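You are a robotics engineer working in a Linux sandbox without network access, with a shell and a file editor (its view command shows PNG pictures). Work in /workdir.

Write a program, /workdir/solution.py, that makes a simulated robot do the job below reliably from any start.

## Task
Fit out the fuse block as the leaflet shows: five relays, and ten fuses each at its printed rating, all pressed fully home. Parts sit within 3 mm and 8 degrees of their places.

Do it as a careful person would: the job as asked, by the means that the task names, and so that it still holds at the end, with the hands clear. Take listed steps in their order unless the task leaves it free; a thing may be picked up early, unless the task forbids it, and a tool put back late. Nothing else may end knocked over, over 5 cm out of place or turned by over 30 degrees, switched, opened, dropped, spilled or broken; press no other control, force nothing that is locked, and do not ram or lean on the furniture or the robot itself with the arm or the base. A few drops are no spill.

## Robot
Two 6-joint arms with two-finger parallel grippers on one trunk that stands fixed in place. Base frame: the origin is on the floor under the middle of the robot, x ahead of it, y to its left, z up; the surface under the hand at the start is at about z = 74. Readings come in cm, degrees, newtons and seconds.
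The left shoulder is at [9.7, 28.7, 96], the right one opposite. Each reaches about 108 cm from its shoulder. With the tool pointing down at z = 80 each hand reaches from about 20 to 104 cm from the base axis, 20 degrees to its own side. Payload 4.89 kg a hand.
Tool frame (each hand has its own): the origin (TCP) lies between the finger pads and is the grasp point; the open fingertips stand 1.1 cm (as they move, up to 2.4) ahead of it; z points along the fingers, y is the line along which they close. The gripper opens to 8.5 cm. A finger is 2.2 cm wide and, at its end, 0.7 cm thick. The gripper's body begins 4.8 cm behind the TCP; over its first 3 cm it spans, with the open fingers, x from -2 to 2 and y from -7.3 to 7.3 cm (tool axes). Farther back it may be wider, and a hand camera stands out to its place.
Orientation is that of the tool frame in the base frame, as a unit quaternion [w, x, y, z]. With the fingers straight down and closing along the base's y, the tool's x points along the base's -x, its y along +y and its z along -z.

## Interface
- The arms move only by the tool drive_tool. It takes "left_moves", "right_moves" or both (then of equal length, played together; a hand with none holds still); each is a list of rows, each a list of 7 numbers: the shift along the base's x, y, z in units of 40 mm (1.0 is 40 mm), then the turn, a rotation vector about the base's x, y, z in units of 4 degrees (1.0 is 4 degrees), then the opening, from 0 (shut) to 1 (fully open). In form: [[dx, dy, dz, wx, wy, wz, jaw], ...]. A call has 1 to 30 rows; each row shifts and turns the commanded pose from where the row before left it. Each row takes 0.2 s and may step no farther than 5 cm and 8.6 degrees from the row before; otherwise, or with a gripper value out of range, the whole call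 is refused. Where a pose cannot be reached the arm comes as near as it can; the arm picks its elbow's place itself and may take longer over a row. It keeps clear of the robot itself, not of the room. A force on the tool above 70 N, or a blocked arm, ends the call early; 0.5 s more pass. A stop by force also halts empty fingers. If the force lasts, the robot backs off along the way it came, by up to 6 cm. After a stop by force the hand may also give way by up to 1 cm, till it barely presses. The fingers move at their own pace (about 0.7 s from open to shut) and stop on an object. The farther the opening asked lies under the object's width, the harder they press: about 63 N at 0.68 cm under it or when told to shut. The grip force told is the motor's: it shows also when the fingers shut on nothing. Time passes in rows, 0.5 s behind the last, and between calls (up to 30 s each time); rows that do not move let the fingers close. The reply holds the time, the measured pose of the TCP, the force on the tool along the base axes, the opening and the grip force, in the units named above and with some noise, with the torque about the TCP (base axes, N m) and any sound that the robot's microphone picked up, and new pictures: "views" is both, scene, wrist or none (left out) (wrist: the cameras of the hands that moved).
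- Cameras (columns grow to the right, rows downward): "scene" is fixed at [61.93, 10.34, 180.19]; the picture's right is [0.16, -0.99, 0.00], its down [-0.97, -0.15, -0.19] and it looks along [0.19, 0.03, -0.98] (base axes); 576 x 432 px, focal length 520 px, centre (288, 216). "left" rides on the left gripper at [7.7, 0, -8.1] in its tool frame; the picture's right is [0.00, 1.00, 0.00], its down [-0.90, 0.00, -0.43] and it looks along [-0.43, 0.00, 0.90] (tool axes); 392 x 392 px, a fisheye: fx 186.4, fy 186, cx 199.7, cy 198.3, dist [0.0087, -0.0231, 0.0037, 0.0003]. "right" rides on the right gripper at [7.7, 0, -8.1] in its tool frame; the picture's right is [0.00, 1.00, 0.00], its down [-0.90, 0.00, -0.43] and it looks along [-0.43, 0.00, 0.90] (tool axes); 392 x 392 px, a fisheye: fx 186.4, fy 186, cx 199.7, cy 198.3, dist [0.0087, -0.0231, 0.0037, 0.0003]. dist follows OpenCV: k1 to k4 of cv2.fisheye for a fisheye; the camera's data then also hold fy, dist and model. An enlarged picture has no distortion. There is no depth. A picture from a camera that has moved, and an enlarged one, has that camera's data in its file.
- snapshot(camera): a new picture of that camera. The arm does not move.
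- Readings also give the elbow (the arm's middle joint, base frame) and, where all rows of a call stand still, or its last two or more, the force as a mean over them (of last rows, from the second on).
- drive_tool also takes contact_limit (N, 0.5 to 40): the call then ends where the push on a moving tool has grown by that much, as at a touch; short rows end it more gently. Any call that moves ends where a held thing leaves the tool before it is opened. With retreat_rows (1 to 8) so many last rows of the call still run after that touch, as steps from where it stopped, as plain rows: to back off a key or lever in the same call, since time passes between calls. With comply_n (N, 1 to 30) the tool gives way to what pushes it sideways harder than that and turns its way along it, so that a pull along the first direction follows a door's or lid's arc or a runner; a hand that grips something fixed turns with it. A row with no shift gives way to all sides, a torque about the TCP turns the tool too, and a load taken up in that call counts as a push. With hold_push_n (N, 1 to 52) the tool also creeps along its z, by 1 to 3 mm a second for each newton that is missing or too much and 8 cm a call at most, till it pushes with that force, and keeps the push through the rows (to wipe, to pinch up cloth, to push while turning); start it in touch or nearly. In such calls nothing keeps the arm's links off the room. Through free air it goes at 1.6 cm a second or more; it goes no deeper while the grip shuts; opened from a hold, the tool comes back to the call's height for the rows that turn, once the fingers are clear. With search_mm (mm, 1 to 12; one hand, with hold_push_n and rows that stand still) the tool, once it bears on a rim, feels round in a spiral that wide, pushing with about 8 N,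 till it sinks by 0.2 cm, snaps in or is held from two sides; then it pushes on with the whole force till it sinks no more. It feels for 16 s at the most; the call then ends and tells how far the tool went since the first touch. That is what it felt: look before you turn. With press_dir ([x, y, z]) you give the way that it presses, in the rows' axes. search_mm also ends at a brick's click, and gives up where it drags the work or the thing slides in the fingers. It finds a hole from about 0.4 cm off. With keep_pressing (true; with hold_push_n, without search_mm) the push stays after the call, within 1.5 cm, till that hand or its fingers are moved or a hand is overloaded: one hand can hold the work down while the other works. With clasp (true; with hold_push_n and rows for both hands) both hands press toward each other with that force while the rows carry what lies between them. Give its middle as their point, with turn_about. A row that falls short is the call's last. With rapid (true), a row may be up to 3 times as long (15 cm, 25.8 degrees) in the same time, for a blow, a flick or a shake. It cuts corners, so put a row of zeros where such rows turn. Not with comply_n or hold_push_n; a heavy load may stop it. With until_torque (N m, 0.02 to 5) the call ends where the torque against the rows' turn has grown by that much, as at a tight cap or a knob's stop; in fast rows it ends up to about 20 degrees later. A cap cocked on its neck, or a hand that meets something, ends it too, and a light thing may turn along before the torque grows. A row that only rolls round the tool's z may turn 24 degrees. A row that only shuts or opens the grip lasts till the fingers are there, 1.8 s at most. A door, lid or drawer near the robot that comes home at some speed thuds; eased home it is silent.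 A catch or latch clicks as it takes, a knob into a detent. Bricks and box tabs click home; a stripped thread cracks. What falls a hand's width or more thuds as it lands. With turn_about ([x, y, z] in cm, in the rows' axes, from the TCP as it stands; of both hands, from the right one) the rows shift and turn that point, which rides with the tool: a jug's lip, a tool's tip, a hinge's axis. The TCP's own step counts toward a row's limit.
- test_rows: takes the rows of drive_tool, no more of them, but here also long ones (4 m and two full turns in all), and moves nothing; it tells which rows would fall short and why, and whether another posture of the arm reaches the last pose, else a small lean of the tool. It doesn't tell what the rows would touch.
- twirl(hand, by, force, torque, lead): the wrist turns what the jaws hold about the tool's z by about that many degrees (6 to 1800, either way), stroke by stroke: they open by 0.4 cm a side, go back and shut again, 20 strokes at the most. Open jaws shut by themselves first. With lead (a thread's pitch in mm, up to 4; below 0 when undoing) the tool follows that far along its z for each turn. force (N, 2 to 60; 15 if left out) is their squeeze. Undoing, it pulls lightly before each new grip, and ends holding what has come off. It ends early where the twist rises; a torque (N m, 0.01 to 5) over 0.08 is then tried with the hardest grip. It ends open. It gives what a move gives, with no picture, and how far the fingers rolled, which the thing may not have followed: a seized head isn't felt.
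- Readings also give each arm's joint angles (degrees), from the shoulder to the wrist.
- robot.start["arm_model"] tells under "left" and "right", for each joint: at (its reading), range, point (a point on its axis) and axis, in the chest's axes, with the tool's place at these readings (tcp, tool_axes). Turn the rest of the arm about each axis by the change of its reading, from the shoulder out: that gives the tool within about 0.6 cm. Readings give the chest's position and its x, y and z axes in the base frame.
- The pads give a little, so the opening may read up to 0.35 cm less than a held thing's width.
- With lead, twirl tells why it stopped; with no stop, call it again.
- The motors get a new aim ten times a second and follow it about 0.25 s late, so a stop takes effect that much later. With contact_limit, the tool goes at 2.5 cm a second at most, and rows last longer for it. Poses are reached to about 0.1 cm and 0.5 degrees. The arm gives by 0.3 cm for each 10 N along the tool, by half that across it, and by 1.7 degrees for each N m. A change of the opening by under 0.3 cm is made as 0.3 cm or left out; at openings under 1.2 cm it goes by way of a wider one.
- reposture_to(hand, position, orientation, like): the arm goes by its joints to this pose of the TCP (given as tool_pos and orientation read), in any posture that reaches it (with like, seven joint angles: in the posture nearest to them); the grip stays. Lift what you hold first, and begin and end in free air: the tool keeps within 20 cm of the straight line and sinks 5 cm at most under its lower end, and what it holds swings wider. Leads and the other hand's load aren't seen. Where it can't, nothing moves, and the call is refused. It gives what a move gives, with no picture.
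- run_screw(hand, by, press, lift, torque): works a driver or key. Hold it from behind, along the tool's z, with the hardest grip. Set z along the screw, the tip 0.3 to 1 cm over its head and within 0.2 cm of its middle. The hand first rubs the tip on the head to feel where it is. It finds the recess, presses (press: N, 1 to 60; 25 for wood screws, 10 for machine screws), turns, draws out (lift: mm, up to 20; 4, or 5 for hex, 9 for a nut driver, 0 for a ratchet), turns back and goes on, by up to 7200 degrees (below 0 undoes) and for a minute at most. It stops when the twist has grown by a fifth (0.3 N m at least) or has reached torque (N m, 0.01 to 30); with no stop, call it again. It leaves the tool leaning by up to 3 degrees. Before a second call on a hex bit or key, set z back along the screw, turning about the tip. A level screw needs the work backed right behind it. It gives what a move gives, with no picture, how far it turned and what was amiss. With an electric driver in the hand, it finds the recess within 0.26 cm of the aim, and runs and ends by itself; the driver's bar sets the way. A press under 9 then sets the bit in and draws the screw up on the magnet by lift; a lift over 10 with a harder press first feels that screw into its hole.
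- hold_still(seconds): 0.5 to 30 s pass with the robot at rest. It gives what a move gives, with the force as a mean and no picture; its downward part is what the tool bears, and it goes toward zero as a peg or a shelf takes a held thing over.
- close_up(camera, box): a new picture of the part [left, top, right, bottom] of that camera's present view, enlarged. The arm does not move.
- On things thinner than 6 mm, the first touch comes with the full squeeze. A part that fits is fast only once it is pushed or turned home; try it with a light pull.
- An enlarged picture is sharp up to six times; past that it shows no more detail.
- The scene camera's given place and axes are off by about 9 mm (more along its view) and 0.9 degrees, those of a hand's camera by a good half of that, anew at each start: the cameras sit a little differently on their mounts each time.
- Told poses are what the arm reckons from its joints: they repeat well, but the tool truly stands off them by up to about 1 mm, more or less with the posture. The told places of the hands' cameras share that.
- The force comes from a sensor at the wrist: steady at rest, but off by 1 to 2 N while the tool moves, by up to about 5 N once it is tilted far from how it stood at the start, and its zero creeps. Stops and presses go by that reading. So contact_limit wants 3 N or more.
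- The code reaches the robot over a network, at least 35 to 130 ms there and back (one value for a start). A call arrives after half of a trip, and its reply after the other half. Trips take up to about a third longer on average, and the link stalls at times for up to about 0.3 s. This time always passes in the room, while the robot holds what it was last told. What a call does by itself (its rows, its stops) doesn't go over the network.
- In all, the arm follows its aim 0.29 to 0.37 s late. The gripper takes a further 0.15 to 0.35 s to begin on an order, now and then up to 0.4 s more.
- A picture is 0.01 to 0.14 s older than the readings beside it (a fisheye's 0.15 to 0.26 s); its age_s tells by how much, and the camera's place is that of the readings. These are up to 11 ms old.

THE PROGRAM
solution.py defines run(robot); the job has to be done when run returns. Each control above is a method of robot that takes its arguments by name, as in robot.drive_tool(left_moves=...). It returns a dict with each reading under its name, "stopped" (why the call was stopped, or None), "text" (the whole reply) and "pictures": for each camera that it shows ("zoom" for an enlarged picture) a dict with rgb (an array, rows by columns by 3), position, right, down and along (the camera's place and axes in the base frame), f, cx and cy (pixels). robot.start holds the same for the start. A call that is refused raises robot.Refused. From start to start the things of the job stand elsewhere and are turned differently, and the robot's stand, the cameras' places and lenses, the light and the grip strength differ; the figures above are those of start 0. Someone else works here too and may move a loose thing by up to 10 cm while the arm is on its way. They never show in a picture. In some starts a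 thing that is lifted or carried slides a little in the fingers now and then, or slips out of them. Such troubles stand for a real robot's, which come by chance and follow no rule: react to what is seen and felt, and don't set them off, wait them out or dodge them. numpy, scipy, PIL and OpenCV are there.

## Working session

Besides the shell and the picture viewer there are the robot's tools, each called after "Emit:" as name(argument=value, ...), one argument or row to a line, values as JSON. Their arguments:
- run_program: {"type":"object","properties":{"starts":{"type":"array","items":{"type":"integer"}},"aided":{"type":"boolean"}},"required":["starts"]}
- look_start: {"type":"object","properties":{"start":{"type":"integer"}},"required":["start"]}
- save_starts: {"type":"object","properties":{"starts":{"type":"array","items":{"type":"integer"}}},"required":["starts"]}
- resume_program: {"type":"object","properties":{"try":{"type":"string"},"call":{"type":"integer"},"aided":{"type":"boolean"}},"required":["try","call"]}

Start 0 reads:
clock: 0.0
left_tool_pos: [67.13, 44.9, 107.39]
left_orientation: [-0.001, 0.0, 1.0, 0.0]
left_force: [0.0, 0.0, 0.0]
left_torque: [0.0, 0.0, 0.0]
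left_width: 8.53
left_gripper_force: 0.0
left_joint angles: [-15.4, 14.9, 0.0, 83.1, 97.9, 90.0, -15.4]
left_elbow: [16.71, 44.2, 137.1]
right_tool_pos: [55.07, -10.37, 103.98]
right_orientation: [0.0, 0.0, 1.0, 0.0]
right_force: [0.0, 0.0, 0.0]
right_torque: [0.0, 0.0, 0.0]
right_width: 8.53
right_gripper_force: 0.0
right_joint angles: [19.5, 11.9, 0.0, 92.0, 103.9, 90.0, 19.5]
right_elbow: [13.97, -38.41, 137.6]
chest position: [-0.01, -0.0, 96.0]
chest axes: [[1.0, 0.0, 0.0], [0.0, 1.0, 0.0], [0.0, 0.0, 1.0]]
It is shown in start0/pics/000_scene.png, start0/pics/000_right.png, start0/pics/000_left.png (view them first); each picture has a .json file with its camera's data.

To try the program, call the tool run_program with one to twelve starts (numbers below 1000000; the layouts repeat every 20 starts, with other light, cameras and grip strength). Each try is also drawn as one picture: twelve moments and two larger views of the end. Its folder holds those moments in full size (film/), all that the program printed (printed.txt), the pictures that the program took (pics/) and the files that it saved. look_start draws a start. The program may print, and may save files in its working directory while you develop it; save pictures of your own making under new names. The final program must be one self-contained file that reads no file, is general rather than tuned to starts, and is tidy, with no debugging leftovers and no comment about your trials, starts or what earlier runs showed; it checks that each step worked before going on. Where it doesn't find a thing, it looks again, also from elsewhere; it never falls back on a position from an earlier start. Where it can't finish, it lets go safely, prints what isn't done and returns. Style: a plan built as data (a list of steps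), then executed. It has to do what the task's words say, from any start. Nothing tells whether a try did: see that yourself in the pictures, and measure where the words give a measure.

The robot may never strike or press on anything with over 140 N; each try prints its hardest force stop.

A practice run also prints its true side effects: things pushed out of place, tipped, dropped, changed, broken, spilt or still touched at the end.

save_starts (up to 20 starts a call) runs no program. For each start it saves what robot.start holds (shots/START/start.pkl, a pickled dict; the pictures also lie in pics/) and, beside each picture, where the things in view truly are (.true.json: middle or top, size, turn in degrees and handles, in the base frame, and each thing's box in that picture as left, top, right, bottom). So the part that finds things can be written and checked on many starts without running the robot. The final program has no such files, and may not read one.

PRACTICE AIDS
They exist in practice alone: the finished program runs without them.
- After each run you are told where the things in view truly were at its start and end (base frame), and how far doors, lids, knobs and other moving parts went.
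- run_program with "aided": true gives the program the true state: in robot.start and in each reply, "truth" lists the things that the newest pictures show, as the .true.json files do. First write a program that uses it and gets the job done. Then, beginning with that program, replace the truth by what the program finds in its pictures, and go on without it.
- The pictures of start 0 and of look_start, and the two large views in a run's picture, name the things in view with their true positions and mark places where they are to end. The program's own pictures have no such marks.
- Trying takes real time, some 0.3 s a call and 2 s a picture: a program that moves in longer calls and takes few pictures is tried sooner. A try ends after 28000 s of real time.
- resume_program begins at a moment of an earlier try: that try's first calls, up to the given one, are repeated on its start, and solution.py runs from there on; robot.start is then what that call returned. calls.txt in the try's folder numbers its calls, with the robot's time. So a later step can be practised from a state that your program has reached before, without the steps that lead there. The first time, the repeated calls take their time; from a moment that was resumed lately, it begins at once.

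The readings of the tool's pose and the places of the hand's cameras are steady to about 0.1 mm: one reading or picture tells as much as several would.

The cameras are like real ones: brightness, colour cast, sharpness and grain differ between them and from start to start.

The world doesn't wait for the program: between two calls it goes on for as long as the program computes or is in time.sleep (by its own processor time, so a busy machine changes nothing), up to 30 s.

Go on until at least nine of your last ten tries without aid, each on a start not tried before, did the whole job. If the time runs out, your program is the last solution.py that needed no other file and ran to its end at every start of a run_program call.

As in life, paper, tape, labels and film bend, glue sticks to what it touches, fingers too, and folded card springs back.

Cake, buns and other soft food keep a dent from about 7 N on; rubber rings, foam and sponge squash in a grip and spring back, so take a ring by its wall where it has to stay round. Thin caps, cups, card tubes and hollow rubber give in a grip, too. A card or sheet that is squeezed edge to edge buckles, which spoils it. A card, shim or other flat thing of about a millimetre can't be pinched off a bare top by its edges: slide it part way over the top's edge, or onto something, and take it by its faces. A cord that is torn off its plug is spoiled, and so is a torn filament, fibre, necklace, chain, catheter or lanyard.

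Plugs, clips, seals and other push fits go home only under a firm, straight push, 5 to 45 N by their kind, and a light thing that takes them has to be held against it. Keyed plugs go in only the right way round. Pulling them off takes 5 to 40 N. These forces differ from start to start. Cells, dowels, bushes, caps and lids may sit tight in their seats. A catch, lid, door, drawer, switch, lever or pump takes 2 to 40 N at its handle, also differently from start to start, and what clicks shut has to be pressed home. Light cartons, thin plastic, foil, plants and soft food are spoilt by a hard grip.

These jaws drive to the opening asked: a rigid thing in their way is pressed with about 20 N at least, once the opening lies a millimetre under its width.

```bash
cd /workdir; ls -laR . | head -50; cat start0/pics/*.json; nproc; free -g; python3 -c "import cv2, numpy, scipy; print(cv2.__version__, numpy.__version__, scipy.__version__)"
```

```text
.:
total 16
drwxr-xr-x  4 agent agent 4096 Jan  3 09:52 .
drwxr-xr-x 22 root  root  4096 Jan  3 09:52 ..
drwxr-xr-x  2 agent agent 4096 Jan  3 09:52 pics
drwxr-xr-x  3 agent agent 4096 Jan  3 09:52 start0

./pics:
total 8
drwxr-xr-x 2 agent agent 4096 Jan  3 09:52 .
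drwxr-xr-x 4 agent agent 4096 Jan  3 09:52 ..

./start0:
total 12
drwxr-xr-x 3 agent agent 4096 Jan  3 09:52 .
drwxr-xr-x 4 agent agent 4096 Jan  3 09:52 ..
drwxr-xr-x 2 agent agent 4096 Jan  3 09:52 pics

./start0/pics:
total 832
drwxr-xr-x 2 agent agent   4096 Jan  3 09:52 .
drwxr-xr-x 3 agent agent   4096 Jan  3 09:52 ..
-rw-r--r-- 1 agent agent    268 Jan  1  1970 000_left.json
-rw-r--r-- 1 agent agent 217167 Jan  1  1970 000_left.png
-rw-r--r-- 1 agent agent    269 Jan  1  1970 000_right.json
-rw-r--r-- 1 agent agent 246497 Jan  1  1970 000_right.png
-rw-r--r-- 1 agent agent    196 Jan  1  1970 000_scene.json
-rw-r--r-- 1 agent agent 359205 Jan  1  1970 000_scene.png
{"position": [59.45, 44.87, 115.68], "right": [0.001, 1.0, 0.0013], "down": [0.9045, -0.0015, 0.4264], "along": [0.4264, 0.0008, -0.9045], "f": 186.4, "cx": 199.7, "cy": 198.3, "fy": 186.0, "dist": [0.0087, -0.0231, 0.0037, 0.0003], "model": "fisheye", "age_s": 0.197}{"position": [47.37, -10.47, 112.26], "right": [0.0007, 1.0, 0.002], "down": [0.9033, -0.0015, 0.4289], "along": [0.4289, 0.0015, -0.9033], "f": 186.4, "cx": 199.7, "cy": 198.3, "fy": 186.0, "dist": [0.0087, -0.0231, 0.0037, 0.0003], "model": "fisheye", "age_s": 0.195}{"position": [61.93, 10.34, 180.19], "right": [0.1561, -0.9877, 0.0], "down": [-0.9702, -0.1534, -0.1875], "along": [0.1852, 0.0293, -0.9823], "f": 520.0, "cx": 288.0, "cy": 216.0, "age_s": 0.036}2
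               total        used        free      shared  buff/cache   available
Mem:               3           0           3           0           0           3
Swap:              0           0           0
4.12.0 2.3.5 1.16.1
```

View /workdir/start0/pics/000_scene.png

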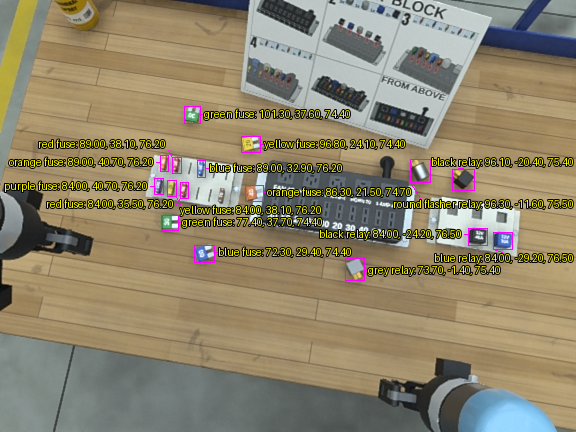

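View /workdir/start0/pics/000_right.png

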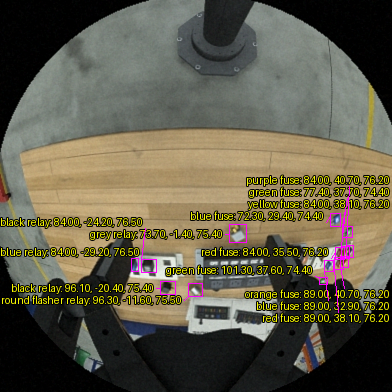

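View /workdir/start0/pics/000_left.png

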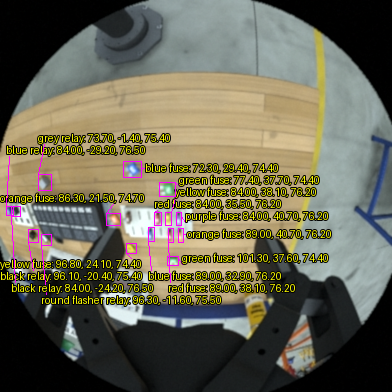

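Emit:
save_starts(
  starts=[0,1,2,3,4,5,6,7,8,9,10,11,12,13,14,15,16,17,18,19],
)

```text
shots/0: start.pkl, pics/000_scene.true.json, pics/000_right.true.json, pics/000_left.true.json
shots/1: start.pkl, pics/000_scene.true.json, pics/000_right.true.json, pics/000_left.true.json
shots/2: start.pkl, pics/000_scene.true.json, pics/000_right.true.json, pics/000_left.true.json
shots/3: start.pkl, pics/000_scene.true.json, pics/000_right.true.json, pics/000_left.true.json
shots/4: start.pkl, pics/000_scene.true.json, pics/000_right.true.json, pics/000_left.true.json
shots/5: start.pkl, pics/000_scene.true.json, pics/000_right.true.json, pics/000_left.true.json
shots/6: start.pkl, pics/000_scene.true.json, pics/000_right.true.json, pics/000_left.true.json
shots/7: start.pkl, pics/000_scene.true.json, pics/000_right.true.json, pics/000_left.true.json
shots/8: start.pkl, pics/000_scene.true.json, pics/000_right.true.json, pics/000_left.true.json
shots/9: start.pkl, pics/000_scene.true.json, pics/000_right.true.json, pics/000_left.true.json
shots/10: start.pkl, pics/000_scene.true.json, pics/000_right.true.json, pics/000_left.true.json
shots/11: start.pkl, pics/000_scene.true.json, pics/000_right.true.json, pics/000_left.true.json
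shots/12: start.pkl, pics/000_scene.true.json, pics/000_right.true.json, pics/000_left.true.json
shots/13: start.pkl, pics/000_scene.true.json, pics/000_right.true.json, pics/000_left.true.json
shots/14: start.pkl, pics/000_scene.true.json, pics/000_right.true.json, pics/000_left.true.json
shots/15: start.pkl, pics/000_scene.true.json, pics/000_right.true.json, pics/000_left.true.json
shots/16: start.pkl, pics/000_scene.true.json, pics/000_right.true.json, pics/000_left.true.json
shots/17: start.pkl, pics/000_scene.true.json, pics/000_right.true.json, pics/000_left.true.json
shots/18: start.pkl, pics/000_scene.true.json, pics/000_right.true.json, pics/000_left.true.json
shots/19: start.pkl, pics/000_scene.true.json, pics/000_right.true.json, pics/000_left.true.json
```

```bash
cd /workdir; ls shots/0/pics; cat shots/0/pics/000_scene.true.json; echo; python3 -c "
import pickle
s=pickle.load(open('shots/0/start.pkl','rb'))
for k,v in s.items():
    if k=='pictures':
        for c,p in v.items(): print(c,{a:(b if a!='rgb' else b.shape) for a,b in p.items()})
    else: print(k,v)
"
```

```text
000_left.json
000_left.png
000_left.true.json
000_right.json
000_right.png
000_right.true.json
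000_scene.json
000_scene.png
000_scene.true.json
{"time_s": 0.0, "things": [{"name": "green fuse", "centre": [101.3, 37.6, 74.4], "size": [0.9, 2.9, 3.4], "yaw": -3.0, "tilt": 88, "foot_top_z": [73.9, 74.9], "box": [184, 106, 200, 123]}, {"name": "red fuse", "centre": [84.0, 35.5, 76.2], "size": [0.9, 2.9, 3.4], "yaw": -90.0, "tilt": 0, "foot_top_z": [74.5, 78.0], "box": [180, 182, 188, 198]}, {"name": "yellow fuse", "centre": [96.8, 24.1, 74.4], "size": [0.9, 2.9, 3.4], "yaw": -67.0, "tilt": 88, "foot_top_z": [73.9, 74.9], "box": [241, 136, 260, 152]}, {"name": "blue fuse", "centre": [72.3, 29.4, 74.4], "size": [0.9, 2.9, 3.4], "yaw": -61.0, "tilt": 88, "foot_top_z": [73.9, 74.9], "box": [194, 245, 214, 262]}, {"name": "orange fuse", "centre": [89.0, 40.7, 76.2], "size": [0.9, 2.9, 3.4], "yaw": -90.0, "tilt": 0, "foot_top_z": [74.5, 78.0], "box": [160, 155, 168, 171]}, {"name": "yellow fuse", "centre": [84.0, 38.1, 76.2], "size": [0.9, 2.9, 3.4], "yaw": -90.0, "tilt": 0, "foot_top_z": [74.5, 78.0], "box": [167, 180, 176, 196]}, {"name": "green fuse", "centre": [77.4, 37.7, 74.4], "size": [0.9, 2.9, 3.4], "yaw": -79.0, "tilt": 88, "foot_top_z": [73.9, 74.9], "box": [161, 215, 178, 230]}, {"name": "orange fuse", "centre": [86.3, 21.5, 74.7], "size": [0.9, 2.9, 3.4], "yaw": 90.0, "tilt": 96, "foot_top_z": [74.0, 75.4], "box": [245, 185, 263, 201]}, {"name": "blue fuse", "centre": [89.0, 32.9, 76.2], "size": [0.9, 2.9, 3.4], "yaw": -90.0, "tilt": 0, "foot_top_z": [74.5, 78.0], "box": [197, 160, 205, 177]}, {"name": "red fuse", "centre": [89.0, 38.1, 76.2], "size": [0.9, 2.9, 3.4], "yaw": -90.0, "tilt": 0, "foot_top_z": [74.5, 78.0], "box": [172, 157, 181, 173]}, {"name": "black relay", "centre": [96.1, -20.4, 75.4], "size": [2.8, 2.8, 3.7], "yaw": 59.0, "tilt": 90, "foot_top_z":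 [74.0, 76.8], "box": [452, 169, 474, 190]}, {"name": "blue relay", "centre": [84.0, -29.2, 76.5], "size": [2.8, 2.8, 3.7], "yaw": -90.0, "tilt": 0, "foot_top_z": [74.7, 78.4], "box": [493, 232, 512, 249]}, {"name": "round flasher relay", "centre": [96.3, -11.6, 75.5], "size": [3.0, 3.0, 4.3], "yaw": -145.0, "tilt": 91, "foot_top_z": [73.9, 77.1], "box": [410, 159, 430, 182]}, {"name": "grey relay", "centre": [73.7, -1.4, 75.4], "size": [2.8, 2.8, 3.7], "yaw": -145.0, "tilt": 90, "foot_top_z": [74.0, 76.8], "box": [345, 258, 364, 280]}, {"name": "black relay", "centre": [84.0, -24.2, 76.5], "size": [2.8, 2.8, 3.7], "yaw": -90.0, "tilt": 0, "foot_top_z": [74.7, 78.4], "box": [468, 228, 487, 245]}, {"name": "purple fuse", "centre": [84.0, 40.7, 76.2], "size": [0.9, 2.9, 3.4], "yaw": -90.0, "tilt": 0, "foot_top_z": [74.5, 78.0], "box": [154, 178, 163, 194]}]}
stopped None
text clock: 0.0
left_tool_pos: [67.13, 44.9, 107.39]
left_orientation: [-0.001, 0.0, 1.0, 0.0]
left_force: [0.0, 0.0, 0.0]
left_torque: [0.0, 0.0, 0.0]
left_width: 8.53
left_gripper_force: 0.0
left_joint angles: [-15.4, 14.9, 0.0, 83.1, 97.9, 90.0, -15.4]
left_elbow: [16.71, 44.2, 137.1]
right_tool_pos: [55.07, -10.37, 103.98]
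right_orientation: [0.0, 0.0, 1.0, 0.0]
right_force: [0.0, 0.0, 0.0]
right_torque: [0.0, 0.0, 0.0]
right_width: 8.53
right_gripper_force: 0.0
right_joint angles: [19.5, 11.9, 0.0, 92.0, 103.9, 90.0, 19.5]
right_elbow: [13.97, -38.41, 137.6]
chest position: [-0.01, -0.0, 96.0]
chest axes: [[1.0, 0.0, 0.0], [0.0, 1.0, 0.0], [0.0, 0.0, 1.0]]
clock 0.0
left_tool_pos [67.13, 44.9, 107.39]
left_orientation [-0.001, 0.0, 1.0, 0.0]
left_force [0.0, 0.0, 0.0]
left_torque [0.0, 0.0, 0.0]
left_width 8.53
left_gripper_force 0.0
left_joint angles [-15.4, 14.9, 0.0, 83.1, 97.9, 90.0, -15.4]
left_elbow [16.71, 44.2, 137.1]
right_tool_pos [55.07, -10.37, 103.98]
right_orientation [0.0, 0.0, 1.0, 0.0]
right_force [0.0, 0.0, 0.0]
right_torque [0.0, 0.0, 0.0]
right_width 8.53
right_gripper_force 0.0
right_joint angles [19.5, 11.9, 0.0, 92.0, 103.9, 90.0, 19.5]
right_elbow [13.97, -38.41, 137.6]
chest position [-0.01, -0.0, 96.0]
chest axes [[1.0, 0.0, 0.0], [0.0, 1.0, 0.0], [0.0, 0.0, 1.0]]
scene {'position': array([ 61.93,  10.34, 180.19]), 'right': array([ 0.1561, -0.9877,  0.    ]), 'down': array([-0.9702, -0.1534, -0.1875]), 'along': array([ 0.1852,  0.0293, -0.9823]), 'f': 520.0, 'cx': 288.0, 'cy': 216.0, 'age_s': 0.036, 'rgb': (432, 576, 3)}
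right {'position': array([ 47.37, -10.47, 112.26]), 'right': array([7.e-04, 1.e+00, 2.e-03]), 'down': array([ 0.9033, -0.0015,  0.4289]), 'along': array([ 0.4289,  0.0015, -0.9033]), 'f': 186.4, 'cx': 199.7, 'cy': 198.3, 'fy': 186.0, 'dist': array([ 0.0087, -0.0231,  0.0037,  0.0003]), 'model': 'fisheye', 'age_s': 0.195, 'rgb': (392, 392, 3)}
left {'position': array([ 59.45,  44.87, 115.68]), 'right': array([0.001 , 1.    , 0.0013]), 'down': array([ 0.9045, -0.0015,  0.4264]), 'along': array([ 4.264e-01,  8.000e-04, -9.045e-01]), 'f': 186.4, 'cx': 199.7, 'cy': 198.3, 'fy': 186.0, 'dist': array([ 0.0087, -0.0231,  0.0037,  0.0003]), 'model': 'fisheye', 'age_s': 0.197, 'rgb': (392, 392, 3)}
arm_model {'left': {'at': [-15.37, 14.93, 0.0, 83.08, 97.87, 90.01, -15.38], 'range': [[-170.0, 170.0], [-95.0, 112.0], [0.0, 0.0], [2.0, 164.0], [-66.0, 273.0], [-170.0, 170.0], [-175.0, 175.0]], 'point': [[6.0, 42.0, 0.0], [9.66, 28.69, 0.0], [9.66, 28.69, 0.0], [16.74, 44.23, 41.07], [54.17, 54.51, 35.6], [57.54, 42.27, 35.6], [67.16, 44.91, 25.58]], 'axis': [[0.0, 0.0, -1.0], [-0.265, 0.9643, 0.0], [0.0, 0.0, 0.0], [-0.265, 0.9643, 0.0], [0.265, -0.9643, 0.0], [0.9642, 0.265, -0.0024], [0.0024, 0.0004, 1.0]], 'slides': [False, False, False, False, False, False, False], 'tcp': [67.12, 44.91, 11.37], 'tool_axes': [[-1.0, 0.0003, 0.0024], [0.0003, 1.0, -0.0004], [-0.0024, -0.0004, -1.0]]}, 'right': {'at': [19.52, 11.88, 0.0, 92.01, 103.94, 89.97, 19.53], 'range': [[-170.0, 170.0], [-95.0, 112.0], [0.0, 0.0], [2.0, 164.0], [-66.0, 273.0], [-170.0, 170.0], [-175.0, 175.0]], 'point': [[6.0, -42.0, 0.0], [1.39, -28.99, 0.0], [1.39, -28.99, 0.0], [14.02, -38.42, 41.59], [49.88, -25.7, 32.17], [45.64, -13.73, 32.17], [55.07, -10.38, 22.18]], 'axis': [[0.0, 0.0, 1.0], [-0.3342, 0.9425, 0.0],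 [0.0, 0.0, 0.0], [-0.3342, 0.9425, 0.0], [0.3342, -0.9425, 0.0], [-0.9425, -0.3342, -0.0006], [0.0004, 0.0008, -1.0]], 'slides': [False, False, False, False, False, False, False], 'tcp': [55.07, -10.37, 7.97], 'tool_axes': [[-1.0, 0.0001, -0.0004], [0.0001, 1.0, 0.0008], [0.0004, 0.0008, -1.0]]}}
```

```bash
cd /workdir; mkdir -p v; python3 -c "
from PIL import Image
for g in range(4):
    M=Image.new('RGB',(576*3,432*2))
    for i in range(6):
        k=g*6+i
        if k<20: M.paste(Image.open(f'shots/{k}/pics/000_scene.png'),((i%3)*576,(i//3)*432))
    M.save(f'v/m{g}.png')
Image.open('shots/0/pics/000_scene.png').resize((1728,1296),Image.LANCZOS).save('v/s0.png')
"
```

```text
(no output)
```

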